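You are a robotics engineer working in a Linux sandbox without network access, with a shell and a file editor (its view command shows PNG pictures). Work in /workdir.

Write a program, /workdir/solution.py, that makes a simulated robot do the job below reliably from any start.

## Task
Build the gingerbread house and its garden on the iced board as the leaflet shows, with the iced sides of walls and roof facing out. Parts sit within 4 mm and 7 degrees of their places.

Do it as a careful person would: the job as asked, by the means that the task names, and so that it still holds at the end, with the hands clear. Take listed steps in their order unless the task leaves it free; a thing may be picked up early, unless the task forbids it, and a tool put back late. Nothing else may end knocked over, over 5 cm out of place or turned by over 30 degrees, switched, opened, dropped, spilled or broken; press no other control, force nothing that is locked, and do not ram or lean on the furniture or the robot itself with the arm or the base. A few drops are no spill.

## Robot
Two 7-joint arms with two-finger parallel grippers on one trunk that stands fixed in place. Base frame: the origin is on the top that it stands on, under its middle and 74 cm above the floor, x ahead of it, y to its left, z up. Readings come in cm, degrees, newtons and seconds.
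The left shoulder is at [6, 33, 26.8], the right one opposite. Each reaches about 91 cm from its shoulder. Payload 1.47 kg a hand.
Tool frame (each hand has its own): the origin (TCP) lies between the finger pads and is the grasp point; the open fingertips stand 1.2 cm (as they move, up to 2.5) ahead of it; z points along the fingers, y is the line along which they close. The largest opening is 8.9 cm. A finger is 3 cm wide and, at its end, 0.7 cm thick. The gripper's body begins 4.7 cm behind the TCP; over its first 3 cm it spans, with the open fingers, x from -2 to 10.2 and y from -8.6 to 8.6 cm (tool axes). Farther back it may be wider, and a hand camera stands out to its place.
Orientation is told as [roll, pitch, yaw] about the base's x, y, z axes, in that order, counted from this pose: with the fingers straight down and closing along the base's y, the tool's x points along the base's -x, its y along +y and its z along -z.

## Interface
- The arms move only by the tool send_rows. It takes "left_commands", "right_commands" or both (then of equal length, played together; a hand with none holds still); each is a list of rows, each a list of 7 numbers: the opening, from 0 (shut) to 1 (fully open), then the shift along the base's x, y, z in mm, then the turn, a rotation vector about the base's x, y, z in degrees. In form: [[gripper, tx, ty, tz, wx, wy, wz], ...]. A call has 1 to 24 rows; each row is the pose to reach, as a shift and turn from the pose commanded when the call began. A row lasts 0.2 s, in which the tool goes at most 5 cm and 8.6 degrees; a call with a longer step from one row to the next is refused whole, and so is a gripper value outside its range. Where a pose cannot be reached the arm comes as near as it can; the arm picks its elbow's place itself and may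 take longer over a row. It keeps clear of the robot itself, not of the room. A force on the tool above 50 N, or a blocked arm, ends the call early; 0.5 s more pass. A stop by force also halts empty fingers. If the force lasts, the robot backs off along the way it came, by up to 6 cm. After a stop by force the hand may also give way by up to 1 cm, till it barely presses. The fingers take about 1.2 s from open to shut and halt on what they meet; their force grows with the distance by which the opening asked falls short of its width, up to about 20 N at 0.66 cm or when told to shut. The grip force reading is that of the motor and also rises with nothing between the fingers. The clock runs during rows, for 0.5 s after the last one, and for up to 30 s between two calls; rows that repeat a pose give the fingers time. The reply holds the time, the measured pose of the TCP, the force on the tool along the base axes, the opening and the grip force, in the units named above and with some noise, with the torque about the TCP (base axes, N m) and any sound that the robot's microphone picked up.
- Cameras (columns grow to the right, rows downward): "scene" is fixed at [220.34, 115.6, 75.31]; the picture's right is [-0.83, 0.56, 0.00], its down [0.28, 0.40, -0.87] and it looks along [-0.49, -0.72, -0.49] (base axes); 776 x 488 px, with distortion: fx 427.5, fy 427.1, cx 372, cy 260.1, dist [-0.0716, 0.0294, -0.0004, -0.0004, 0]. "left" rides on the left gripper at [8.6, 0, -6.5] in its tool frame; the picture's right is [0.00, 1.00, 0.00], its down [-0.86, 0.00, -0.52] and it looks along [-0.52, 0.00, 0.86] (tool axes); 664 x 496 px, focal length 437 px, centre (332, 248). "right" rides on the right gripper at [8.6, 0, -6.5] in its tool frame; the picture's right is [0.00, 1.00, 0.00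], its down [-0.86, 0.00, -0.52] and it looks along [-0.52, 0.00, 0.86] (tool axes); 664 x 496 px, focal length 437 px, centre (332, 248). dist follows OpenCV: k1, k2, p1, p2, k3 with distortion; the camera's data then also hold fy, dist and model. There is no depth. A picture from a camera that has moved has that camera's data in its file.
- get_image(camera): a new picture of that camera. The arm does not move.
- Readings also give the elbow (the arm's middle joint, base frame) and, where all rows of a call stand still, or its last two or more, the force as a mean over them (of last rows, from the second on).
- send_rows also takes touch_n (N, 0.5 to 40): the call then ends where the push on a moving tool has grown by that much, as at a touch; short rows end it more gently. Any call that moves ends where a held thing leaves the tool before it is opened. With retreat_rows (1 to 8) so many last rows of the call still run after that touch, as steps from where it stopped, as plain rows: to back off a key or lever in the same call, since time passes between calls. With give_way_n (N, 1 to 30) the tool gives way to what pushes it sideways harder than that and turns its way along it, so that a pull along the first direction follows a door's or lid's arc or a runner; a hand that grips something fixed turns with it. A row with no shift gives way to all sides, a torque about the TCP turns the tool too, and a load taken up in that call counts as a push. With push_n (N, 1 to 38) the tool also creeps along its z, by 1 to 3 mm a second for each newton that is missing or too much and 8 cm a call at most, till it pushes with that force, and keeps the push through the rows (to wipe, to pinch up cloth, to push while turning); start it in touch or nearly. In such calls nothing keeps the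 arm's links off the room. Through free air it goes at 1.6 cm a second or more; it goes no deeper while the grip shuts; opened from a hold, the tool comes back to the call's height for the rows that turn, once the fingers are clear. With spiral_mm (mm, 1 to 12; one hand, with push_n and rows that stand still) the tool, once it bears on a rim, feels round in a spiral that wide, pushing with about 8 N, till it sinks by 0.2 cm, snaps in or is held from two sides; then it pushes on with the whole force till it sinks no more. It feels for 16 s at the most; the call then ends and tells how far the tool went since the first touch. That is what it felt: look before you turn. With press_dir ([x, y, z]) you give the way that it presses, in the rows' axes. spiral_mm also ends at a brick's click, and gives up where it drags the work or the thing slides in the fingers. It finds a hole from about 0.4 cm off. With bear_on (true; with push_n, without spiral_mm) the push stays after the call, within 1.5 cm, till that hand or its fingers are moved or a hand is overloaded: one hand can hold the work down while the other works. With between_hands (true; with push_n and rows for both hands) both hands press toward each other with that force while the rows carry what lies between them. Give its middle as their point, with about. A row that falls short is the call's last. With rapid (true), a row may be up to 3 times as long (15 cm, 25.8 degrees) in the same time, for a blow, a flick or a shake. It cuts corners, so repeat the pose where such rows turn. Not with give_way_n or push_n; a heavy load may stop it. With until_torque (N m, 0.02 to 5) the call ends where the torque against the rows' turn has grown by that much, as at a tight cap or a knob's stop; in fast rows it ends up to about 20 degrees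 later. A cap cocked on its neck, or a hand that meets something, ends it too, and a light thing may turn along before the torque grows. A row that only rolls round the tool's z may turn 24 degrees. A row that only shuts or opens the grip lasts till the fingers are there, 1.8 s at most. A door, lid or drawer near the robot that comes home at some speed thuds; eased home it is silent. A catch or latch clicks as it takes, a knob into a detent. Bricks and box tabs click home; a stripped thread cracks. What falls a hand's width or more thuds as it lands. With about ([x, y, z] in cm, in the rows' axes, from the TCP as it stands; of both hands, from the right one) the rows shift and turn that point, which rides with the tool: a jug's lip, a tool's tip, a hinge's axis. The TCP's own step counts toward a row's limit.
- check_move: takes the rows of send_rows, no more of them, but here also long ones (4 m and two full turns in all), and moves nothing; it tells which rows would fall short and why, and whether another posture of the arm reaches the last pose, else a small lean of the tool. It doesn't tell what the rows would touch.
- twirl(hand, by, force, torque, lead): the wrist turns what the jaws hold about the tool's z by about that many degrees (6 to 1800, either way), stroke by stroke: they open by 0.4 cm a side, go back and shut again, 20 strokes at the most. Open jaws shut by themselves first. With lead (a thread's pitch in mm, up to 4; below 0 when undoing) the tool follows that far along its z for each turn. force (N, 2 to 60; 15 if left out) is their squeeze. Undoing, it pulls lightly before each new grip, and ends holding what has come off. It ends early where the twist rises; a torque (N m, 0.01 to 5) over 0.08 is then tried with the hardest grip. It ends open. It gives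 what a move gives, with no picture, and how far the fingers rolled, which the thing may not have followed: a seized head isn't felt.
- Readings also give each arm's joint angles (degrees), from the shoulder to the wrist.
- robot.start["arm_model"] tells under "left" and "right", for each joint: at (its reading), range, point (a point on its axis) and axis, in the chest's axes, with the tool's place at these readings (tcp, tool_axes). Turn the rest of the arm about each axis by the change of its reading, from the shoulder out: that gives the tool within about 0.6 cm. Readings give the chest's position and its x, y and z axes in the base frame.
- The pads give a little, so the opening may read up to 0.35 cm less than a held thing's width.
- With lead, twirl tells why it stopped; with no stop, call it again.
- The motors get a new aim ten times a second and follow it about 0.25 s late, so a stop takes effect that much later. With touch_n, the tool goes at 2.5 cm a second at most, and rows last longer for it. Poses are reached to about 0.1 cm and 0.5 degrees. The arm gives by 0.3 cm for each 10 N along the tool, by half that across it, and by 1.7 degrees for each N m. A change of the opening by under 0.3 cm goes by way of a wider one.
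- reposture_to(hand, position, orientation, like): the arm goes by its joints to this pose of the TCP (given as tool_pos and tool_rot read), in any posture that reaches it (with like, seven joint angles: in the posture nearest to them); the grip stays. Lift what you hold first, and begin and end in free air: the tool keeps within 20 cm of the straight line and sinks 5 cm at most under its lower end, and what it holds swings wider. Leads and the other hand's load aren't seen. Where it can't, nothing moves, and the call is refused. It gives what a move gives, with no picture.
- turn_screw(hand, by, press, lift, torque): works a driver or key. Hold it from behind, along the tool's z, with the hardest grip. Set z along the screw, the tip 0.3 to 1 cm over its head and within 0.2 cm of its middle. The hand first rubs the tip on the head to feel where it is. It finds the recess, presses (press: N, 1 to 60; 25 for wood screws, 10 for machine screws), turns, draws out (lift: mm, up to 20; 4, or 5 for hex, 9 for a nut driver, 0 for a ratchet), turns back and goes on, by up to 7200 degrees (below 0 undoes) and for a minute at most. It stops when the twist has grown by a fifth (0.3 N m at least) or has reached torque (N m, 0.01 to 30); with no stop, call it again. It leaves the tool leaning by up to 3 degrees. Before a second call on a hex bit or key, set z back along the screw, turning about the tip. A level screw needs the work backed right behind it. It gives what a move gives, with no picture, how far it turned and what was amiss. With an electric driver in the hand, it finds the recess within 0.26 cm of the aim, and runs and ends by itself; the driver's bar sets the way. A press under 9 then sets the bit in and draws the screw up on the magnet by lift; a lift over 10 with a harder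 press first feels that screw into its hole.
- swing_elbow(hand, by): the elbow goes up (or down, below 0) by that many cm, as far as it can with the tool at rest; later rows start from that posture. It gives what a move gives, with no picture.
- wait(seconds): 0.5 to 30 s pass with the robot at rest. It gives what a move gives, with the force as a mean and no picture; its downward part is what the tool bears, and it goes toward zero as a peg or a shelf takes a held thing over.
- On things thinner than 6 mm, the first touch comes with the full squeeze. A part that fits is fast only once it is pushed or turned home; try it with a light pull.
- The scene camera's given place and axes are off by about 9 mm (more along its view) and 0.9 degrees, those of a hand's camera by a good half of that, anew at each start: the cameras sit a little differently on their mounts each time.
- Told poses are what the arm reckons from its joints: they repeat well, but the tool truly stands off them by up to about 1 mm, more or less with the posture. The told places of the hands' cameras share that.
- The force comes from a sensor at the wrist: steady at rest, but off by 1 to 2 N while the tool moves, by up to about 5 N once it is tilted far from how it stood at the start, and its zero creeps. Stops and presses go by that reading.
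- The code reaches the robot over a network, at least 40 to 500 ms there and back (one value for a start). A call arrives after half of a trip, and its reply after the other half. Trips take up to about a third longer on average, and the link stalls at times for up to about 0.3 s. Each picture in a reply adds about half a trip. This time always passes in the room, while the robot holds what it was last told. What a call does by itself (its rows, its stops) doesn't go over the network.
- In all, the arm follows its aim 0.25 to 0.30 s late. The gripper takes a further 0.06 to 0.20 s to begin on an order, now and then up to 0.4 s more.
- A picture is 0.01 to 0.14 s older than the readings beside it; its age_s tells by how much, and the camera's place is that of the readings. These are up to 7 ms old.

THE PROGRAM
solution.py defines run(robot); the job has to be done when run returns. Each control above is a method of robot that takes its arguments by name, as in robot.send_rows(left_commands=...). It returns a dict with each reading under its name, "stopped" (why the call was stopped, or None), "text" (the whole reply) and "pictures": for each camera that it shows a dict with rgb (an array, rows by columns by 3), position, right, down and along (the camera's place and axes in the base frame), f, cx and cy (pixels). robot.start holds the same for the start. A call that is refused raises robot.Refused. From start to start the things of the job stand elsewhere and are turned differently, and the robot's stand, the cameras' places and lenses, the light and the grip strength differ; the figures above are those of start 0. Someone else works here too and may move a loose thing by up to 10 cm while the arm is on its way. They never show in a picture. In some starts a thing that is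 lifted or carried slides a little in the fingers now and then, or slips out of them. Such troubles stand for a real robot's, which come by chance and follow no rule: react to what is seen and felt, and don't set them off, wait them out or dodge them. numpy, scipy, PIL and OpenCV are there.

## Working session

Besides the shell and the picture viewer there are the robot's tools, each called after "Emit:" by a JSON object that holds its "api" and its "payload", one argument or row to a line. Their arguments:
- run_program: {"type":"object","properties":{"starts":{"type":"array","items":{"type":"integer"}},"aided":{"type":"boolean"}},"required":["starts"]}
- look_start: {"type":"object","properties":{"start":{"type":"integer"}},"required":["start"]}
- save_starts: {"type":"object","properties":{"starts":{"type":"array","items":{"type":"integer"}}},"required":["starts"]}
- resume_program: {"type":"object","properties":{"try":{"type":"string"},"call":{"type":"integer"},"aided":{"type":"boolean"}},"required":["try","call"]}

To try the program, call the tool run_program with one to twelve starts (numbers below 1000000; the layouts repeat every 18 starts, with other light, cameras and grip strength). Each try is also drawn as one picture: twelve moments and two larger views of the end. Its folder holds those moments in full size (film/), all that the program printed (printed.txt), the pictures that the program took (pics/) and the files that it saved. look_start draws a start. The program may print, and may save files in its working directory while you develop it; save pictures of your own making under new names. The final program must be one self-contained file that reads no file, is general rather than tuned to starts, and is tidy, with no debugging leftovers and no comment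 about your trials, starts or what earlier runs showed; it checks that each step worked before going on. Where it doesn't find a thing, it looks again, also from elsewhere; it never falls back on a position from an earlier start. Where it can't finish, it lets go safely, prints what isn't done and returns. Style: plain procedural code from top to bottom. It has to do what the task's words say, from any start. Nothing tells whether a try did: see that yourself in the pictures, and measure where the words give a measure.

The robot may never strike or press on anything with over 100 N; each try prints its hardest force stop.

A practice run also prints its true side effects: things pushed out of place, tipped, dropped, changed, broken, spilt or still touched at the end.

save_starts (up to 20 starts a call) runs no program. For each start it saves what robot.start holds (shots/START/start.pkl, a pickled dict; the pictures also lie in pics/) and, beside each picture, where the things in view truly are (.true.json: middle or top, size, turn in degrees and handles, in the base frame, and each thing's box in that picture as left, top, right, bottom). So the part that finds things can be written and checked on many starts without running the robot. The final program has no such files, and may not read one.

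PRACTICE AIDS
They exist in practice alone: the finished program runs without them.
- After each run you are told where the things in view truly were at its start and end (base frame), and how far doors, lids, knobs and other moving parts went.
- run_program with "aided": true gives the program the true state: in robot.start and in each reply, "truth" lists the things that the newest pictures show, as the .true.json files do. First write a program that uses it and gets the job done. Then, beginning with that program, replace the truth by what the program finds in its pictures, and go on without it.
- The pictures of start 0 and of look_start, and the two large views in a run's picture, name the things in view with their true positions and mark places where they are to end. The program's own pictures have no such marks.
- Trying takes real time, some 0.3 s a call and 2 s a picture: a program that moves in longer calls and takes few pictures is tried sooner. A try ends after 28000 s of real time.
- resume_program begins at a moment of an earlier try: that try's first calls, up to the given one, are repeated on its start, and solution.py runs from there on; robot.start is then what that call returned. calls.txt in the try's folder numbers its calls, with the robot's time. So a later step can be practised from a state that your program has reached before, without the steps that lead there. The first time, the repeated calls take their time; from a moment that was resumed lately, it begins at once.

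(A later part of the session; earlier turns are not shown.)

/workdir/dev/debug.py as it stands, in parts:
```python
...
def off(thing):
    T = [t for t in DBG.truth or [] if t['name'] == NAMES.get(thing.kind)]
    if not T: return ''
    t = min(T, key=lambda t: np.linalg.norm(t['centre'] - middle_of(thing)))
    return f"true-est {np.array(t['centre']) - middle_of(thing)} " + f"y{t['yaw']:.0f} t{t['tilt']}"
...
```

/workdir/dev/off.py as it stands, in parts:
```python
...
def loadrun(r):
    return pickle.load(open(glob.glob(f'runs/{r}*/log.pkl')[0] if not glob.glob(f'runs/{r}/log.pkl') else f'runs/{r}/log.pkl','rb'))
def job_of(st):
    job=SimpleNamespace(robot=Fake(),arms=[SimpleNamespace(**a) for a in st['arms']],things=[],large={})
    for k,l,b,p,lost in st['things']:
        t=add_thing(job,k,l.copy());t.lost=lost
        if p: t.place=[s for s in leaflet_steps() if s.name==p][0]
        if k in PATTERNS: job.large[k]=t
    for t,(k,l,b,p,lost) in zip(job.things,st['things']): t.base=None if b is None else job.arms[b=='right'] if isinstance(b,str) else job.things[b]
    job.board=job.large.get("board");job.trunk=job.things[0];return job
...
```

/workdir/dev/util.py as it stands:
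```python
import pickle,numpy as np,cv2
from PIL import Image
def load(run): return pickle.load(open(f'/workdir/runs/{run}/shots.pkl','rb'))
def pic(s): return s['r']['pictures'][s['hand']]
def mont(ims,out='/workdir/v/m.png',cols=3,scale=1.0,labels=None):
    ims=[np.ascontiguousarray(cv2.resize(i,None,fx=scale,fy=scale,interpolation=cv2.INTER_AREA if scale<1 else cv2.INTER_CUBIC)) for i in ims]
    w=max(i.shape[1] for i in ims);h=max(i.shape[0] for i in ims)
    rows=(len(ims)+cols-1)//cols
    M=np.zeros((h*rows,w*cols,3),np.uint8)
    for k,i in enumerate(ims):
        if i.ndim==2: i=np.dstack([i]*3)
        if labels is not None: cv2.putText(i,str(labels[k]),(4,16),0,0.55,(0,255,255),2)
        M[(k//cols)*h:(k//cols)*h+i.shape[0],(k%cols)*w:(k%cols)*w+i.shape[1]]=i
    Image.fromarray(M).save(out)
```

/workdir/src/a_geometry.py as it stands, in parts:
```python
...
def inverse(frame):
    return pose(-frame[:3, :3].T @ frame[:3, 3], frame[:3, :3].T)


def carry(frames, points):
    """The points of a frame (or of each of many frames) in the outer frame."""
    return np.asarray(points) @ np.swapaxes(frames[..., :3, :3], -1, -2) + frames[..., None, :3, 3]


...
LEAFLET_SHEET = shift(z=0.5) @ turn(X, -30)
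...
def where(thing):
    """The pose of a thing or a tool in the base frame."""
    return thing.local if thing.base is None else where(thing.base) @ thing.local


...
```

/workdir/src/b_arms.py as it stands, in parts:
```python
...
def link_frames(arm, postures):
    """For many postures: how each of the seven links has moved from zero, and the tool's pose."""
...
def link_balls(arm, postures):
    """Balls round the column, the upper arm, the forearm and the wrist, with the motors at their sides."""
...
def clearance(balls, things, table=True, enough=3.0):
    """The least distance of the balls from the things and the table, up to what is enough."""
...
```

View /workdir/v/m.png

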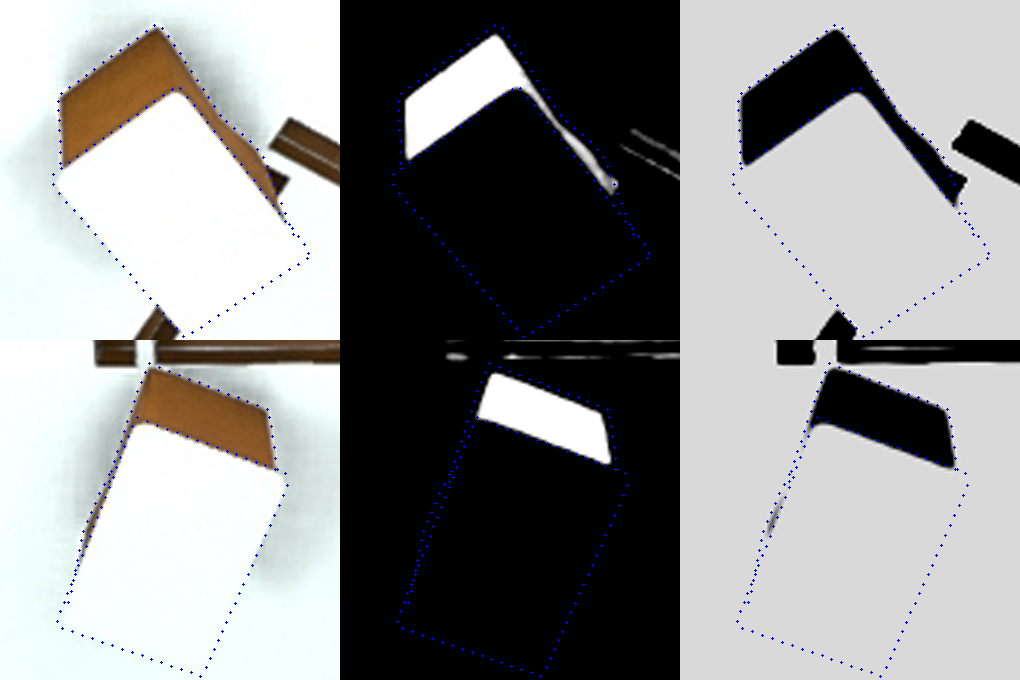

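```bash
cd /workdir && cat > dev/t40.py <<'E'
exec(open('dev/off.py').read())
D=loadrun('033_start60');j=job_of(D['end']);a=j.arms[0]
for L in D['legs']:
    if L['n'] in (44,45,65,443,490) or 800<L['n']<830 and L['hand']=='left': 
        print(L['n'],L['hand'],np.round(L['like']),L['end'] and np.round(L['end']))
        if L['end']:
            B=link_balls(a,[np.array(L['end'])])[1];k=(B[:,0]).argmin();print('    ',B[k],B[11],B[17],'room y',carry(inverse(where(j.large['leaflet'])),B[:,:3])[:,1].max()+5)
import json
for n in list(range(18))+[906,924,908,926]:
    d=json.load(open(f'shots/{n}/pics/000_scene.json'));print(n,np.round(d['position']),np.round(d['along'],2))
for f in sorted(glob.glob('runs/0[23]*/log.pkl')):
    D=pickle.load(open(f,'rb'))
    if not D.get('legs'): continue
    j=job_of(D['end']);o=[]
    for h,a in enumerate(j.arms):
        Q=np.array([L['end'] for L in D['legs'] if L['hand']==a.hand and L['end']]);B=link_balls(a,Q)[1];k=B[:,0].argmin();o.append(B[k,:3]-(5,0,0))
    print(f[5:16],*o)
E
python3 dev/t40.py; grep leant runs/033_start60/log.txt | cut -c1-60,100-250
```

```text
44 left [ 23. -24. -15. 115. -18.  84. 102.] [ 24. -24. -15. 114. -18.  84. 102.]
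     [ 0.12 37.07 55.7   5.  ] [ 0.12 37.07 55.7   5.  ] [ 1.29 43.93 54.97  5.  ] room y 36.997085952619884
45 left [ 42. -56. -40. 116. -35. 109.  94.] [ 37. -53. -40. 117. -32. 106.  91.]
     [-8.75 48.23 47.68  5.  ] [-8.75 48.23 47.68  5.  ] [-7.65 54.16 44.12  5.  ] room y 45.06559538415927
65 left [ 42. -56. -40. 116. -35. 109.  94.] [ 37. -51. -40. 116. -31. 104.  90.]
     [-7.96 47.93 48.43  5.  ] [-7.96 47.93 48.43  5.  ] [-6.99 53.91 44.92  5.  ] room y 44.29593184096291
443 left [ 42. -56. -40. 116. -35. 109.  94.] [ 37. -53. -40. 117. -32. 106.  91.]
     [-8.72 48.22 47.71  5.  ] [-8.72 48.22 47.71  5.  ] [-7.63 54.15 44.15  5.  ] room y 45.03607988038075
490 left [ 42. -56. -40. 116. -35. 109.  94.] [ 37. -51. -40. 116. -31. 104.  91.]
     [-8.04 47.83 48.45  5.  ] [-8.04 47.83 48.45  5.  ] [-7.06 53.82 44.97  5.  ] room y 44.38611177176799
802 left [-39.  17.  20. 121.  70.  53. -70.] [-39.  17.  20. 121.  70.  53. -70.]
     [ 6.01 32.98 26.81  5.  ] [17.48 40.01 53.36  5.  ] [15.09 46.55 52.67  5.  ] room y 31.4052562567126
803 left [ -5.  -5.  10. 148. 151.   9.  26.] None
804 left [-22.   6.  15. 135. 110.  31. -22.] [-27.   6.  20. 135. 110.  30. -22.]
     [ 6.01 32.98 26.81  5.  ] [13.89 34.95 55.45  5.  ] [13.04 41.9  55.2   5.  ] room y 31.405256256712594
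805 left [ -5.  -5.  10. 148. 151.   9.  26.] [ -6.  -6.  11. 148. 152.   9.  25.]
     [ 5.06 32.88 36.76  5.  ] [ 8.43 32.26 56.47  5.  ] [ 8.99 39.23 56.59  5.  ] room y 32.362329293836
824 left [ -4.   3.  -2. 134.  75.  31.  96.] [ -4.   3.  -2. 134.  75.  31.  96.]
     [ 6.01 32.98 26.81  5.  ] [12.75 33.68 55.8   5.  ] [11.97 40.64 55.81  5.  ] room y 31.405256256712597
825 left [ -4.  22. -13. 108.   6.  51. 160.] [ -3.  22. -14. 108.   7.  51. 159.]
     [ 6.01 32.98 26.81  5.  ] [21.74 35.17 51.99  5.  ] [19.77 41.85 52.63  5.  ] room y 31.405256256712597
0 [220. 116.  75.] [-0.49 -0.72 -0.49]
1 [158. 156.  54.] [-0.21 -0.94 -0.26]
2 [121. 151.  41.] [-0.02 -0.98 -0.2 ]
3 [106. 152.  49.] [ 0.07 -0.95 -0.3 ]
4 [146. 217. 108.] [-0.1  -0.91 -0.41]
5 [215. 166.  61.] [-0.42 -0.87 -0.25]
6 [181. 161.  76.] [-0.26 -0.87 -0.42]
7 [200. 160.  77.] [-0.38 -0.85 -0.36]
8 [102. 197.  73.] [ 0.09 -0.87 -0.49]
9 [134. 145.  77.] [-0.03 -0.89 -0.45]
10 [117. 162.  84.] [-0.09 -0.89 -0.44]
11 [157. 150.  47.] [-0.19 -0.96 -0.21]
12 [169. 141.  82.] [-0.25 -0.86 -0.45]
13 [165. 140.  53.] [-0.21 -0.95 -0.25]
14 [148. 158.  85.] [-0.1  -0.91 -0.4 ]
15 [116. 157.  64.] [ 0.02 -0.93 -0.36]
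16 [145. 180.  92.] [-0.11 -0.9  -0.42]
17 [138. 150.  49.] [-0.08 -0.97 -0.22]
906 [102. 165.  79.] [ 0.13 -0.85 -0.51]
924 [127. 167.  83.] [ 0.02 -0.87 -0.48]
908 [241.  42.  76.] [-0.92  0.2  -0.34]
926 [246.  27.  55.] [-0.96  0.2  -0.2 ]
032_start18 [-14.13  46.08  48.86] [-13.68 -36.25  53.45]
032_start19 [-13.45  35.21  53.68] [-14.18 -46.09  48.84]
032_start22 [-14.19  46.08  48.82] [-13.41 -35.26  53.69]
032_start23 [-13.95  51.66  44.5 ] [-14.31 -44.98  49.36]
032_start27 [-13.56  54.3   41.63] [-14.18 -44.93  49.46]
032_start31 [-13.76  36.22  53.4 ] [-14.29 -34.84  52.31]
032_start39 [-14.03  52.61  43.39] [-14.05 -47.18  48.23]
032_start44 [-14.05  46.31  48.79] [-14.07 -46.07  48.92]
033_start56 [-13.55  52.4   44.05] [-14.24 -44.98  49.39]
033_start60 [-13.75  48.23  47.68] [ -8.42 -26.1   55.07]
033_start61 [-13.88  36.23  53.32] [-14.29 -44.94  49.39]
033_start64 [-12.99  34.22  53.95] [-14.22 -44.97  49.43]
033_start65 [-14.11  46.04  48.9 ] [-13.93 -47.23  48.3 ]
033_start68 [-13.88  36.2   53.33] [-14.32 -44.94  49.37]
033_start69 [-14.17  46.1   48.81] [-13.55 -35.16  53.61]
033_start71 [-13.54  35.08  53.63] [-14.09 -46.61  48.54]
[45 85s/138 p13]     stop reposture_to left [30.08, 51.89, 3['the left upper arm leant on something, up to 43 N']
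[46 88s/142 p13]     stop reposture_to right [55.86, -33.06, ['the left upper arm leant on something, up to 41 N']
[65 136s/234 p20]     stop reposture_to left [31.37, 51.58, ped (left hand): the arm was blocked (upper arm on something outside) ['the left upper arm leant on something, up to 36 N']
[160 302s/506 p50]     stop reposture_to left [30.11, 51.91,ed (left hand): the arm was blocked (upper arm on something outside) ['the left upper arm leant on something, up to 63 N']
[161 305s/509 p50]     stop reposture_to right [47.73, -43.1e ['the left upper arm leant on something, up to 22 N']
[216 388s/649 p61]     stop reposture_to left [30.03, 52.0, 'the left upper arm leant on something, up to 35 N']
[217 391s/653 p61]     stop reposture_to right [55.66, -32.8None ['the left upper arm leant on something, up to 34 N']
[218 393s/655 p61]     stop reposture_to right [30.0, -51.98e ['the left upper arm leant on something, up to 13 N']
[219 396s/657 p61]     stop reposture_to left [50.91, 27.02,e ['the left upper arm leant on something, up to 5 N']
[443 742s/1195 p100]     stop reposture_to left [30.06, 51.9e ['the left upper arm leant on something, up to 34 N']
[444 744s/1197 p100]     stop reposture_to right [52.25, -53 None ['the left upper arm leant on something, up to 28 N']
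[490 827s/1393 p119]     stop reposture_to left [31.33, 51.4pped (left hand): the arm was blocked (upper arm on something outside) ['the left upper arm leant on something, up to 34 N']
[791 1329s/2817 p171]     stop reposture_to left [35.73, 66.ne ['the left upper arm leant on something, up to 4 N']
```

```bash
cd /workdir && cat > dev/t40.py <<'E'
exec(open('dev/off.py').read())
for r in ('033_start60','029_start24'):
  D=loadrun(r);j=job_of(D['end']);a=j.arms[0]
  for L in D.get('legs',[]):
    if L['hand']=='left' and L['end']: 
        B=link_balls(a,np.linspace(L['q'][0],L['end'],8))[1];y=carry(inverse(where(j.large['leaflet'])),B[:,:3])[:,1]+5;k=y.argmax()
        if y.max()>40 or L['n']==791: print(r,L['n'],L['q'][0].round(),np.round(L['like']),np.round(L['end']),B[k,:3],y.max().round(1))
E
python3 dev/t40.py;  python3 dev/legs.py 033 2>&1 | cut -c1-200 | grep -v slow
```

```text
033_start60 11 [-36.   1.   2.  88.  12. 107.  36.] [-33. -32.  -4. 120.  -2.  92.  54.] [-33. -32.  -4. 120.  -2.  92.  54.] [-7.53 33.   54.23] 44.9
033_start60 29 [-33. -32.  -4. 120.  -2.  92.  54.] [ 19. -32.  10. 125. -10.  59.  32.] [ 18. -32.  11. 125. -10.  59.  32.] [-7.53 33.   54.23] 44.9
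033_start60 31 [ 18. -32.  11. 125. -10.  59.  32.] [ -7. -34.   0. 127. -18.  62.  38.] [ -8. -34.   1. 127. -18.  62.  38.] [-6.9  38.19 54.04] 43.9
033_start60 33 [ -8. -34.   1. 127. -18.  62.  38.] [-22. -28.   6. 114. -24. 110. 118.] [-23. -28.   7. 114. -24. 110. 117.] [-6.9  38.19 54.04] 43.9
033_start60 35 [-23. -28.   7. 114. -24. 110. 117.] [ -4. -20.  53.  95.   9. 127. 166.] [ -5. -20.  53.  95.   9. 127. 165.] [-4.31 35.38 55.49] 41.5
033_start60 45 [ 24. -24. -15. 114. -18.  84. 102.] [ 42. -56. -40. 116. -35. 109.  94.] [ 37. -53. -40. 117. -32. 106.  91.] [-8.75 48.23 47.68] 45.1
033_start60 56 [ 37. -53. -40. 117. -32. 106.  91.] [  8.   6.  -3. 119.  -3.  50.  26.] [ 13.   6.  -8. 119.  -2.  50.  26.] [-8.69 48.19 47.75] 45.0
033_start60 65 [ 23. -25. -17. 117. -20.  80.  64.] [ 42. -56. -40. 116. -35. 109.  94.] [ 37. -51. -40. 116. -31. 104.  90.] [-7.96 47.93 48.43] 44.3
033_start60 76 [ 37. -51. -40. 116. -31. 104.  90.] [ 24.   6. -10.  82.  -6.  86.  54.] [ 28.   6. -14.  82.  -6.  86.  53.] [-7.96 47.92 48.44] 44.3
033_start60 80 [-11.  10. -12.  78.  -1.  84.  18.] [-30. -25. -11. 114.  -5.  82.   0.] [-29. -25. -12. 114.  -5.  82.   0.] [-5.69 35.58 54.94] 42.9
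033_start60 82 [-29. -25. -12. 114.  -5.  82.   0.] [ -1. -32.   1. 118.  -1.  85.  19.] [ -1. -32.   2. 118.  -1.  85.  20.] [-5.69 35.58 54.94] 42.9
033_start60 83 [ -1. -32.   2. 118.  -1.  85.  20.] [ 27. -38.  13. 122.   3.  89.  38.] [ 27. -38.  13. 122.   3.  88.  38.] [-7.09 38.35 53.  ] 44.1
033_start60 85 [ 27. -38.  13. 122.   3.  88.  38.] [  5.   9.  -1. 114.  -0.  51.   4.] [  6.   9.  -3. 114.  -0.  51.   4.] [-7.09 38.35 53.  ] 44.1
033_start60 91 [ -15.   12.   -2.   72.    7.  102. -136.] [ 35. -43.  -7. 124.   3.  96. -70.] [ 35. -43.  -7. 124.   3.  96. -70.] [-6.98 42.85 51.71] 43.7
033_start60 93 [ 35. -43.  -7. 124.   3.  96. -70.] [  19.   10.    2.   75.    8.   99. -118.] [  23.   10.   -2.   75.    8.   99. -118.] [-6.98 42.85 51.71] 43.7
033_start60 95 [  23.   10.   -2.   75.    8.   99. -118.] [-33. -32.  -4. 120.  -2.  92.  54.] [-33. -32.  -4. 120.  -2.  92.  54.] [-7.51 32.98 54.24] 44.9
033_start60 105 [-33. -32.  -4. 120.  -2.  92.  54.] [  4.   8.   5. 114.  -6.  54.  52.] [ -1.   8.   9. 114.  -7.  54.  53.] [-7.47 33.02 54.26] 44.9
033_start60 160 [ 25.  -6.  -9. 131.  -1.  55.  97.] [ 42. -56. -40. 116. -35. 109.  94.] [ 37. -53. -40. 117. -32. 106.  91.] [-8.75 48.14 47.75] 45.1
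033_start60 182 [ 37. -53. -40. 117. -32. 106.  91.] [ -0.   8. -14. 108.  33.  82.  56.] [ -1.   8. -13. 108.  33.  82.  56.] [-8.72 48.12 47.79] 45.0
033_start60 216 [ -1.   8. -13. 108.  33.  82.  56.] [ 42. -56. -40. 116. -35. 109.  94.] [ 37. -53. -40. 117. -32. 106.  91.] [-8.75 48.25 47.67] 45.1
033_start60 219 [ 37. -53. -40. 117. -32. 106.  91.] [ 34. -10. -16. 103. -18.  82.  21.] [ 33. -10. -16. 102. -18.  82.  21.] [-8.72 48.23 47.71] 45.0
033_start60 443 [ 36. -22. -19. 114. -34.  91.  66.] [ 42. -56. -40. 116. -35. 109.  94.] [ 37. -53. -40. 117. -32. 106.  91.] [-8.72 48.22 47.71] 45.0
033_start60 453 [ 37. -53. -40. 116. -32. 106.  90.] [ 24.   6. -10.  82.  -6.  86.  54.] [ 30.   6. -17.  82.  -5.  87.  53.] [-8.63 48.22 47.77] 44.9
033_start60 457 [-12.  10. -11.  78.  -1.  84.  18.] [-30. -25. -11. 114.  -5.  82.   0.] [-29. -25. -12. 114.  -5.  82.   0.] [-5.76 35.55 54.92] 43.0
033_start60 459 [-29. -25. -12. 114.  -5.  82.   0.] [ -1. -32.   1. 118.  -1.  85.  19.] [ -1. -32.   1. 118.  -1.  85.  19.] [-5.76 35.55 54.92] 43.0
033_start60 460 [ -1. -32.   1. 118.  -1.  85.  19.] [ 27. -38.  13. 122.   3.  89.  38.] [ 27. -39.  13. 122.   3.  88.  38.] [-7.27 38.39 52.9 ] 44.3
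033_start60 462 [ 27. -39.  13. 122.   3.  88.  38.] [  4.   9.  -2. 114.  -3.  52.  24.] [  8.   9.  -6. 114.  -2.  52.  23.] [-7.27 38.39 52.9 ] 44.3
033_start60 468 [ -15.   12.   -2.   72.    7.  102. -136.] [ 35. -43.  -7. 124.   3.  96. -70.] [ 35. -43.  -7. 124.   3.  95. -70.] [-6.97 42.95 51.68] 43.7
033_start60 470 [ 35. -43.  -7. 124.   3.  95. -70.] [  19.   10.    2.   75.    8.   99. -118.] [  22.   10.   -1.   75.    8.   99. -118.] [-6.97 42.95 51.68] 43.7
033_start60 472 [  22.   10.   -1.   75.    8.   99. -118.] [-33. -32.  -4. 120.  -2.  92.  54.] [-33. -32.  -4. 120.  -2.  92.  54.] [-7.51 32.93 54.24] 44.9
033_start60 482 [-33. -32.  -4. 120.  -2.  92.  54.] [ -6.   9.   8. 114.  -4.  52.  24.] [ -5.   9.   7. 114.  -4.  52.  24.] [-7.51 32.95 54.24] 44.9
033_start60 490 [ -7.  -3.   6. 114.  -6.  68.  81.] [ 42. -56. -40. 116. -35. 109.  94.] [ 37. -51. -40. 116. -31. 104.  91.] [-8.04 47.83 48.45] 44.4
033_start60 501 [ 37. -51. -40. 116. -31. 104.  91.] [ 24.   6. -10.  82.  -6.  86.  54.] [ 27.   6. -13.  82.  -6.  87.  54.] [-8.07 47.79 48.45] 44.4
033_start60 505 [-11.  10. -12.  79.  -1.  83.  18.] [-30. -25. -11. 114.  -5.  82.   0.] [-28. -25. -12. 114.  -5.  82.   0.] [-5.77 35.61 54.9 ] 43.0
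033_start60 507 [-28. -25. -12. 114.  -5.  82.   0.] [ -1. -32.   1. 118.  -1.  85.  19.] [ -1. -32.   1. 118.  -1.  85.  19.] [-5.77 35.61 54.9 ] 43.0
033_start60 508 [ -1. -32.   1. 118.  -1.  85.  19.] [ 27. -38.  13. 122.   3.  89.  38.] [ 27. -38.  13. 122.   3.  88.  38.] [-7.21 38.29 52.95] 44.2
033_start60 510 [ 27. -38.  13. 122.   3.  88.  38.] [ -0.   8.   4. 115.  -1.  51.   4.] [  4.   8.  -0. 115.  -0.  51.   4.] [-7.21 38.29 52.95] 44.2
033_start60 791 [-27.  21.  22.  92.  -6.  93. -28.] [ -69.   49.   28.   80.  -13.  101. -166.] [ -69.   49.   28.   80.  -13.  101. -166.] [ 6.01 32.98 26.81] 31.4
033_start60 997 [  8.   6.  16.  99.   4.  74. -78.] [-33. -32.  -4. 120.  -2.  92.  54.] [-33. -32.  -4. 119.  -2.  92.  54.] [-7.52 33.05 54.23] 44.9
033_start56 649 l REF [ 3. 19. 48.  6.] [ -24.  -31.    9.  154. -161.  -46.  -50.] [ -30.  -17.    9.  145. -110.   14.  -76.] [27. 32. 17.] [51. 49. 25.]
033_start56 930 l  stopped [30. 19. 39. 14.] [ -0.  12.  -2. 122.   1.  47.  -8.] [ 32.  29.   5. 100.  -3.  51.  40.] [55. 35. 12.] [53. -1. 10.]
033_start56 960 l REF [35. 20. 49. 12.] [ -23.   34.   12.  105.   53.   74. -137.] [ 2. 32. -1. 96. 20. 76. 32.] [58. 26. 11.] [55. 24.  9.]
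033_start60 65 l  stopped [22. 20. 45.  8.] [ 23. -25. -17. 117. -20.  80.  64.] [ 42. -56. -40. 116. -35. 109.  94.] [45. 37. 38.] [30. 52. 39.]
033_start60 160 l  stopped [21. 20. 42.  8.] [ 25.  -6.  -9. 131.  -1.  55.  97.] [ 42. -56. -40. 116. -35. 109.  94.] [47. 21. 19.] [30. 52. 39.]
033_start60 490 l  stopped [22. 20. 43.  8.] [ -7.  -3.   6. 114.  -6.  68.  81.] [ 42. -56. -40. 116. -35. 109.  94.] [53. 36. 27.] [30. 52. 39.]
033_start60 803 l REF [13. 20. 40. 13.] [-39.  17.  20. 121.  70.  53. -70.] [ -5.  -5.  10. 148. 151.   9.  26.] [61. 37. 16.] [48. 32. 11.]
033_start61 79 l  stopped [19. 20. 50. 11.] [-12.   6.   0. 131.  26.  73. -93.] [ -51.   15.    2.  130.   47.   98. -154.] [41. 30. 12.] [38. 41. 17.]
033_start68 795 l  stopped [21. 20. 33. 13.] [  3. -12.  12. 143.   1.  54. -16.] [ 42.  15.   2. 114.  -1.  51. 136.] [40. 24. 14.] [43. -3. 14.]
033_start68 906 r  stopped [34. 19. 43. 14.] [ 15.  20.   1. 114.  -0.  46. -16.] [ 14.  15.   2. 110.   3.  49. -26.] [ 57. -19.  10.] [ 59. -17.  16.]
033_start69 623 l REF [17. 20. 44. 10.] [ 24. -24. -30. 144.  75. -48. -78.] [ 17. -15. -29. 138.  36.   2. -47.] [44. 61. 38.] [58. 49. 32.]
033_start69 740 l REF [11. 18. 39. 14.] [ 14.  13.   3. 123. -82.  46.  44.] [ -16.  -27.   32.  156. -115.   -6.  -50.] [63. 29. 17.] [42. 18. 17.]
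033_start69 742 l REF [11. 18. 39. 14.] [ -1.  -7.  18. 140. -99.  20.  -2.] [ -16.  -27.   32.  156. -115.   -6.  -50.] [55. 20. 21.] [42. 18. 17.]
033_start71 28 l  off27 el11 [24.  9. 43. 10.] [ 28. -34.  10. 122. -25.  92.  63.] [ 52. -55.   9. 122. -10.  76.  83.] [35. 23. 41.] [22.  9. 53.]
1623 [[ 1.95  2.65  3.53  4.13]
 [ 4.06  4.67  5.58  5.84]
 [12.82 10.01  6.71  8.18]]
```

```bash
cd /workdir; grep -l 'leant\|blocked' runs/*/log.txt runs/*/printed.txt | tr '\n' ' '; grep -h 'upper arm' runs/0[012]*/log.txt runs/0[012]*/printed.txt | cut -c1-230 | head; cat > dev/t40.py <<'E'
exec(open('dev/off.py').read())
D=loadrun('033_start60');j=job_of(D['end']);a=j.arms[0];lf=j.large['leaflet']
P=carry(where(lf)@LEAFLET_SHEET,[(x,0,29.7) for x in np.linspace(-21,21,85)])
for L in D['legs']:
    if L['n'] in (791,792,802) and L['hand']=='left':
        for q in np.linspace(L['q'][0],L['end'],5):
            loc=carry(inverse(link_frames(a,[q])[1][0]),P)-a.points[0]
            print(L['n'],q.round(),clearance(link_balls(a,[q])[1],[lf],table=False,enough=9).round(1));print('     ',*loc[np.abs(loc[:,1])<14][::5].round(1))
E
python3 dev/t40.py;  awk -F'[][ ]' '$2>=789 && $2<=803' runs/033_start60/log.txt | cut -c1-200
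```

```text
runs/019_start4/log.txt runs/024_start15/log.txt runs/025_start8/log.txt runs/026_start2/log.txt runs/028_start8/log.txt runs/032_start27/log.txt runs/033_start60/log.txt runs/005_start0/printed.txt [2 6s/6 p-1]     stop send_rows left [29.37, 45.44, 13.7] [0.0, 0.2, -0.2] 8.88 0.00 stopped in row 10 (left hand): the arm was blocked (upper arm on something outside) 
[701 1060s/1687 p149]     stop reposture_to right [16.07, -8.72, 33.37] [0.7, -0.1, 2.1] 2.00 0.10 stopped (right hand): the arm was blocked (upper arm on something outside) 
791 [-27.  21.  22.  92.  -6.  93. -28.] 3.4
      [  6.5 -13.7   1.8] [  7.4 -11.4   2.2] [ 8.4 -9.1  2.5] [ 9.3 -6.8  2.9] [10.2 -4.5  3.2] [11.1 -2.2  3.5] [12.   0.1  3.9] [12.9  2.4  4.2] [13.8  4.7  4.6] [14.8  7.   4.9]
791 [-38.  28.  24.  89.  -8.  95. -63.] 2.9
      [  4.4 -13.8   1.7] [  5.7 -11.7   2.3] [ 6.9 -9.7  2.9] [ 8.1 -7.6  3.6] [ 9.3 -5.5  4.2] [10.5 -3.4  4.9] [11.8 -1.3  5.5] [13.   0.8  6.2] [14.2  2.8  6.8] [15.4  4.9  7.4]
791 [-48.  35.  25.  86.  -9.  97. -97.] 2.4
      [  2.6 -13.7   1.1] [  4.  -11.9   2.1] [  5.5 -10.1   3.1] [ 6.9 -8.3  4.1] [ 8.3 -6.6  5.1] [ 9.8 -4.8  6.1] [11.2 -3.   7.1] [12.6 -1.2  8.1] [14.   0.6  9.1] [15.5  2.4 10. ]
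791 [ -59.   42.   26.   83.  -11.   99. -132.] 1.8
      [  0.9 -13.7  -0. ] [  2.4 -12.3   1.4] [  3.9 -10.8   2.7] [ 5.4 -9.4  4.1] [ 6.9 -7.9  5.4] [ 8.4 -6.5  6.8] [10.  -5.   8.2] [11.5 -3.6  9.5] [13.  -2.1 10.9]
791 [ -69.   49.   28.   80.  -13.  101. -166.] 1.4
      [ -1.1 -13.8  -2.2] [  0.4 -12.8  -0.4] [  1.9 -11.7   1.3] [  3.4 -10.7   3. ] [ 4.9 -9.6  4.7] [ 6.3 -8.6  6.4] [ 7.8 -7.5  8.1] [ 9.3 -6.5  9.8] [10.8 -5.4 11.6] [12.3 -4.3 13.3]
802 [ -73.   39.   29.   94.  -11.   96. -166.] 2.3
      [ -2.9 -14.   -3.1] [ -1.1 -13.1  -1.6] [  0.7 -12.2  -0.1] [  2.6 -11.3   1.3] [  4.4 -10.4   2.8] [ 6.2 -9.5  4.3] [ 8.  -8.6  5.8] [ 9.8 -7.7  7.2] [11.6 -6.8  8.7] [13.4 -5.9 10.2]
802 [ -64.   34.   27.  101.    9.   85. -142.] 2.5
      [ -0.7 -14.   -1.2] [  1.1 -12.7   0. ] [  2.9 -11.5   1.3] [  4.7 -10.3   2.5] [ 6.6 -9.   3.7] [ 8.4 -7.8  4.9] [10.2 -6.6  6.1] [12.  -5.3  7.3] [13.8 -4.1  8.5] [15.6 -2.9  9.7]
802 [ -56.   28.   25.  107.   29.   75. -118.] 2.7
      [  1.  -14.   -0.1] [  2.8 -12.5   0.8] [  4.5 -10.9   1.7] [ 6.2 -9.4  2.7] [ 8.  -7.8  3.6] [ 9.7 -6.3  4.5] [11.5 -4.8  5.5] [13.2 -3.2  6.4] [14.9 -1.7  7.3] [16.7 -0.1  8.3]
802 [-48.  23.  22. 114.  49.  64. -94.] 3.0
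      [  2.9 -13.7   0.6] [  4.5 -11.9   1.2] [  6.1 -10.1   1.9] [ 7.7 -8.3  2.6] [ 9.3 -6.5  3.2] [10.9 -4.7  3.9] [12.4 -2.8  4.6] [14.  -1.   5.2] [15.6  0.8  5.9] [17.2  2.6  6.5]
802 [-39.  17.  20. 121.  70.  53. -70.] 3.4
      [  4.3 -14.    0.7] [  5.7 -11.9   1.1] [ 7.  -9.9  1.6] [ 8.4 -7.8  2. ] [ 9.8 -5.8  2.4] [11.2 -3.7  2.8] [12.5 -1.7  3.2] [13.9  0.4  3.7] [15.3  2.4  4.1] [16.7  4.5  4.5]
[789 1321s/2800 p171] put True  cpu 6.2
[789 1321s/2800 p171]   fit fit_deck board [170] 11/11 [-0.06  0.03 -0.01  0.    0.   -0.02] 
[789 1321s/2800 p171]   fit fit_deck board [171] 84/86 [ 0.02  0.03 -0.02 -0.    0.    0.02] 
[789 1321s/2800 p171] fit_in_hole [170, 171] 162/192 [-0.4  -0.08] -99.97 
[789 1321s/2800 p171] sits_right True 
[789 1321s/2800 p171] FILL left candy cane True
[789 1321s/2801 p171] next_move ===== right candy cane right candy cane left w 0.96 1.00 1.02 6.20 gap 2.36 2.36 hover 2.20
[791 1329s/2817 p171]     stop reposture_to left [35.73, 66.68, 7.14] [-0.3, 1.5, 0.6] 2.37 0.10 None ['the left upper arm leant on something, up to 4 N']
[793 1330s/2821 p172]   fit still_there cane [172] 115/122 [ 0.01 -0.02 -0.    0.   -0.    0.18] 
[797 1337s/2838 p173]   agree reach_round cane [173] 67/95
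[800 1341s/2849 p173]   grip True calls 3 0.97 0.51 18.60 | 19
[801 1343s/2854 p173] take True 18.80 
[803 1346s/2864 p173] REFUSED reposture_to it found no way there; nothing moved
```

```bash
cd /workdir && wc -l src/*.py && cat src/a_geometry.py
```

```text
  278 src/a_geometry.py
  403 src/b_arms.py
  450 src/c_vision.py
  304 src/d_finding.py
  228 src/e_planning.py
  219 src/f_handling.py
  156 src/g_job.py
 2038 total
"""Builds the gingerbread house and its garden on the iced board.

Lengths are in cm and angles in degrees; a pose is a 4 x 4 matrix. In its own frame a part
stands upright on the origin, with x along its width and its iced side toward -y. The board
and the racks have x along their length and their front toward -y.
"""
from functools import lru_cache
from itertools import product
from types import SimpleNamespace

import cv2
import numpy as np
from scipy.spatial import ConvexHull, cKDTree
from scipy.spatial.transform import Rotation


# ---------------------------------------------------------------- poses

X, Y, Z = np.eye(3)


def unit(v):
    v = np.asarray(v, float)
    return v / np.maximum(np.linalg.norm(v, axis=-1, keepdims=True), 1e-12)


def pose(place=(0, 0, 0), axes=np.eye(3)):
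    result = np.zeros(np.shape(axes)[:-2] + (4, 4))
    result[..., :3, :3], result[..., :3, 3], result[..., 3, 3] = axes, place, 1
    return result


def shift(x=0.0, y=0.0, z=0.0):
    return pose((x, y, z))


def at_height(frame, height):
    return shift(z=height - frame[2, 3]) @ frame


def spin(axis, degrees):
    """Rotation matrices about one or many unit axes by one or many angles."""
    cross = np.cross(np.eye(3), np.asarray(axis, float)[..., None, :])
    angle = np.radians(degrees)[..., None, None]
    return np.eye(3) + np.sin(angle) * cross + (1 - np.cos(angle)) * (cross @ cross)


def turn(axis, degrees):
    return pose(axes=spin(axis, degrees))


def inverse(frame):
    return pose(-frame[:3, :3].T @ frame[:3, 3], frame[:3, :3].T)


def carry(frames, points):
    """The points of a frame (or of each of many frames) in the outer frame."""
    return np.asarray(points) @ np.swapaxes(frames[..., :3, :3], -1, -2) + frames[..., None, :3, 3]


def point_of(frame, point):
    return frame[:3, :3] @ np.asarray(point, float) + frame[:3, 3]


def nudged(frame, change, pivot=(0, 0, 0)):
    """The pose shifted by change[:3] and turned by change[3:] about its own point pivot."""
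    axes = Rotation.from_rotvec(np.radians(change[..., 3:])).as_matrix() @ frame[:3, :3]
    return pose(point_of(frame, pivot) + change[..., :3] - axes @ np.asarray(pivot, float), axes)


def difference(start, end, pivot=(0, 0, 0)):
    """The change with which nudged() leads from start to end."""
    turning = Rotation.from_matrix(end[:3, :3] @ start[:3, :3].T).as_rotvec(degrees=True)
    return np.r_[point_of(end, pivot) - point_of(start, pivot), turning]


def apart(start, end, pivot=(0, 0, 0)):
    """The distance and the angle between two poses."""
    change = difference(start, end, pivot)
    return np.linalg.norm(change[:3]), np.linalg.norm(change[3:])


def close_to(start, end, distance, angle, pivot=(0, 0, 0)):
    return all(np.array(apart(start, end, pivot)) <= (distance, angle))


def angle_about(axis, start, end):
    """The angle about the axis that turns start toward end."""
    sine = (np.cross(start, end) * axis).sum(-1)
    cosine = (start * end).sum(-1) - (start * axis).sum(-1) * (end * axis).sum(-1)
    return np.degrees(np.arctan2(sine, cosine))


# ---------------------------------------------------------------- the kit

COMPASS = unit([way for way in product((-1, 0, 1), repeat=3) if any(way)])


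def box(xs, ys, zs):
    return np.array(list(product(xs, ys, zs)), float)


def plate(thickness, *outlines):
    """Convex pieces of a flat part, from their outlines in x and z."""
    return [np.array([(x, y, z) for x, z in outline for y in (-thickness / 2, thickness / 2)])
            for outline in outlines]


def mirrored(outline):
    return [(-x, z) for x, z in outline]


def whole(half):
    return half + mirrored(half)


def pair(outline):
    return outline, mirrored(outline)


def ring(radius, z=0.0, count=20):
    angles = np.arange(count) * 2 * np.pi / count
    return np.c_[radius * np.cos(angles), radius * np.sin(angles), np.full(count, z)]


def skin(corners, spacing):
    """Points that cover the surface of a convex piece."""
    points = [corners]
    for a, b, c in corners[ConvexHull(corners).simplices]:
        n = int(1.5 * max(np.linalg.norm([a - b, b - c, c - a], axis=1)) / spacing) + 1
        i, j = np.triu_indices(n + 1)
        points.append(a + np.outer(i / n, b - a) + np.outer(1 - j / n, c - a))
    points = np.vstack(points)
    return np.vstack([corners, points[np.unique(np.round(points / spacing), axis=0, return_index=True)[1]]])


def facets(pieces, count=500):
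    """Points spread evenly over the outside of the pieces, each with its normal and its colour."""
    triangles, normals, colours = [], [], []
    for piece in pieces:
        hull = ConvexHull(piece.corners)
        triangles += list(piece.corners[hull.simplices])
        normals += list(hull.equations[:, :3])
        colours += [piece.colour] * len(hull.simplices)
    a, b, c = np.swapaxes(triangles, 0, 1)
    areas = np.cumsum(np.linalg.norm(np.cross(b - a, c - a), axis=1))
    steps = np.arange(count) + 0.5
    k = np.searchsorted(areas, steps / count * areas[-1])
    u, v = np.sqrt(steps * 0.7549 % 1)[:, None], (steps * 0.5698 % 1)[:, None]
    points, normals = a[k] + u * (b[k] - a[k] + v * (c[k] - b[k])), np.array(normals)[k]
    outside = np.all([depth_in(piece, points + 0.03 * normals) < 0 for piece in pieces], axis=0)
    return SimpleNamespace(points=points[outside], normals=normals[outside], colours=np.array(colours)[k][outside])


def depth_in(piece, points):
    """How deep the points lie in a convex piece; below zero outside."""
    return -(points @ piece.bounds[:, :3].T + piece.bounds[:, 3]).max(1)


def shape(**coloured_pieces):
    """A rigid shape made of convex pieces, listed by their colours."""
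    pieces = []
    for colour, corner_sets in coloured_pieces.items():
        for corners in corner_sets:
            planes = np.unique(np.round(ConvexHull(corners).equations, 4), axis=0)
            bounds = np.r_[planes, np.c_[COMPASS, -(corners @ COMPASS.T).max(0)]]
            pieces.append(SimpleNamespace(colour=colour, corners=corners, planes=planes, bounds=bounds))
    corners = np.vstack([piece.corners for piece in pieces])
    low, high = corners.min(0), corners.max(0)
    spacing = max(0.35, (high - low).max() / 28)
    return SimpleNamespace(pieces=pieces, corners=corners, low=low, high=high, middle=(low + high) / 2,
                           skin=np.vstack([skin(piece.corners, spacing) for piece in pieces]), facets=facets(pieces))


def gable(*lower_outlines):
    return plate(0.7, *lower_outlines, whole([(6.2, 5.5), (5.94, 6.22), (0, 11.2)]),
                 *pair([(5.94, 6.22), (6.25, 5.3), (7.05, 6.3), (6.45, 6.83)]))


def cane_pieces():
    radius, bend, height = 0.48, 1.03, 6.6
    rings = [carry(shift(bend, 0, height) @ turn(Y, angle) @ shift(-bend), ring(radius, count=12))
             for angle in np.linspace(0, 192, 9)]
    shaft = np.vstack([ring(radius - 0.12), ring(radius, 0.15), ring(radius, height)])
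    return [shaft] + [np.vstack(ends) for ends in zip(rings, rings[1:])]


DECKS = ("board", "house rack", "garden rack")
DECK = 1.8          # height of the board and of the racks
SLOT_FLOOR = 0.6    # height of the bottom of their slots
PITCH = 40.0        # slope of the roof
LEAFLET_SHEET = shift(z=0.5) @ turn(X, -30)

SHAPES = {
    "trunk": shape(dark=[box((-13, 4.3), (-5, 5), (0, 10)), box((-4, 2), (-2.5, 2.5), (10, 100)),
                         box((-60, -15), (-150, 150), (0, 150))]),   # with the unseen room behind it
    "room": shape(dark=[box((-150, 150), (46, 100), (0, 150))]),     # the unseen room behind the leaflet
    "clutter": shape(dark=[box((-60, -17), (-15, 15), (0, 16))]),   # whatever stands beyond the house rack
    "board": shape(white=[box((-13, 13), (-10, 10), (0, DECK))]),
    "house rack": shape(wood=[box((-14, 14), (-11.5, 11.5), (0, DECK))]),
    "garden rack": shape(wood=[box((-13.5, 13.5), (-11.5, 11.5), (0, DECK))]),
    "leaflet": shape(white=[carry(LEAFLET_SHEET, box((-21.5, 21.5), (-0.5, 1), (-0.5, 30.5))),
                            np.r_[box((-18, 18), (2, 21), (0,)), box((-18, 18), (12,), (20,))]]),
    "back gable": shape(brown=gable(whole([(5, 0), (5, 4.75)]), whole([(5, 4.75), (6.25, 5.3), (6.2, 5.5)]))),
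    "front gable": shape(brown=gable(*pair([(1.3, 0), (5, 0), (5, 4.75), (1.3, 4.75)]),
                                     *pair([(1.3, 4.75), (5, 4.75), (6.25, 5.3), (6.2, 5.5), (0.8, 5.5)]))),
    "wall": shape(brown=plate(0.7, whole([(3.4, 0), (3.4, 6.4)]))),
    "roof": shape(brown=plate(0.7, whole([(5.5, 0), (5.5, 7.6)]))),
    "door": shape(red=plate(0.7, whole([(1.3, 0), (1.3, 4.4), (0.75, 5.2)]))),
    "chimney": shape(brown=plate(2.4, *pair([(0, 1.13), (1.35, 0), (1.8, 0), (1.8, 3.6), (0, 3.6)])),
                     white=plate(2.6, whole([(1.9, 3.6), (1.9, 4.0), (1.8, 4.1)]))),
    "tree foot": shape(green=plate(0.6, whole([(1.2, 0), (1.2, 1.3)]), whole([(2.33, 1.3), (1.45, 3.15)]),
                                   whole([(1.82, 3.15), (1.58, 3.65)]),
                                   *pair([(0.35, 3.65), (1.58, 3.65), (1.07, 4.7), (0.35, 4.7)]),
                                   *pair([(0.35, 4.7), (1.33, 4.7), (0.7, 6.0), (0.38, 6.0)]))),
    "tree tip": shape(green=plate(0.6, *pair([(0.35, 0), (2.35, 0), (1.45, 1.9), (0.35, 1.9)]),
                                  *pair([(0.35, 1.9), (1.82, 1.9), (1.58, 2.4), (0.35, 2.4)]),
                                  whole([(1.58, 2.4), (1.07, 3.42)]), whole([(1.35, 3.42), (0.03, 6.25)]))),
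    "cane": shape(candy=cane_pieces()),
}
GUMDROP = np.vstack([ring(0.8), ring(0.9, 0.12), ring(0.9, 2.1), ring(0.75, 2.6), ring(0.42, 2.9)])
SHAPES["purple gumdrop"], SHAPES["orange gumdrop"] = shape(purple=[GUMDROP]), shape(orange=[GUMDROP])

# The board's slots (x, y, length along x, length along y) and round holes (x, y, diameter).
SLOTS = [(0, 7.75, 10.1, 0.8), (0, -0.55, 10.1, 0.8), (-4.65, 3.6, 0.8, 6.9), (4.65, 3.6, 0.8, 6.9),
         (1.8, -2.7, 0.8, 2.7), (-9.5, -4.4, 2.5, 0.7), (9.5, -4.4, 2.5, 0.7)]
HOLES = [(-10.2, 5.6, 1.03), (10.2, 5.6, 1.03)] + [(x, -7.7, 1.9) for x in (-5.4, -1.8, 1.8, 5.4)]
CUTS = shape(brown=[box((x - w / 2, x + w / 2), (y - d / 2, y + d / 2), (DECK - 0.02, DECK))
                    for x, y, w, d in SLOTS + [(*hole, hole[2]) for hole in HOLES]])

# What each rack is cut to hold, and where.
PACKED = {
    "house rack": [("back gable", -7, 9, SLOT_FLOOR), ("front gable", -7, 1.5, SLOT_FLOOR),
                   ("wall", -7, -6.5, SLOT_FLOOR), ("wall", 7, -6.5, SLOT_FLOOR),
                   ("roof", 7, 1.5, SLOT_FLOOR), ("roof", 7, 9, SLOT_FLOOR)],
    "garden rack": [("door", 3.5, 2, SLOT_FLOOR),
                    ("tree foot", -9.5, 2.5, SLOT_FLOOR), ("tree foot", -3, 2.5, SLOT_FLOOR),
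                    ("tree tip", -9.5, 8.5, SLOT_FLOOR), ("tree tip", -3, 8.5, SLOT_FLOOR),
                    ("purple gumdrop", -9, -6.5, DECK), ("orange gumdrop", -3, -6.5, DECK),
                    ("purple gumdrop", 3, -6.5, DECK), ("orange gumdrop", 9, -6.5, DECK)],
}
CANE_HOLES = {"garden rack": [(9.5, 8.5, 1.03), (4, 8.5, 1.03)], "board": HOLES[:2]}
FREE_SPOTS = [("garden rack", (9.5, 1, DECK)), ("house rack", (0, -2.5, DECK)), ("garden rack", (-4, 0, DECK))]


def add_thing(job, kind, local, base=None):
    thing = SimpleNamespace(kind=kind, shape=SHAPES[kind], base=base, local=local, place=None, lost=False,
                            failed_holds=[])
    job.things.append(thing)
    return thing


def where(thing):
    """The pose of a thing or a tool in the base frame."""
    return thing.local if thing.base is None else where(thing.base) @ thing.local


def middle_of(thing):
    return point_of(where(thing), thing.shape.middle)


def note_pose(thing, frame, base):
    """Records where a thing is, and what it moves along with."""
    thing.base, thing.local = base, frame if base is None else inverse(where(base)) @ frame


def in_hand(part):
    return hasattr(part.base, "hand")


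def things_on(job, base):
    return [thing for thing in job.things if thing.base is base]


def things_but(job, *left_out):
    return [thing for thing in job.things if all(thing is not other for other in left_out)]
```

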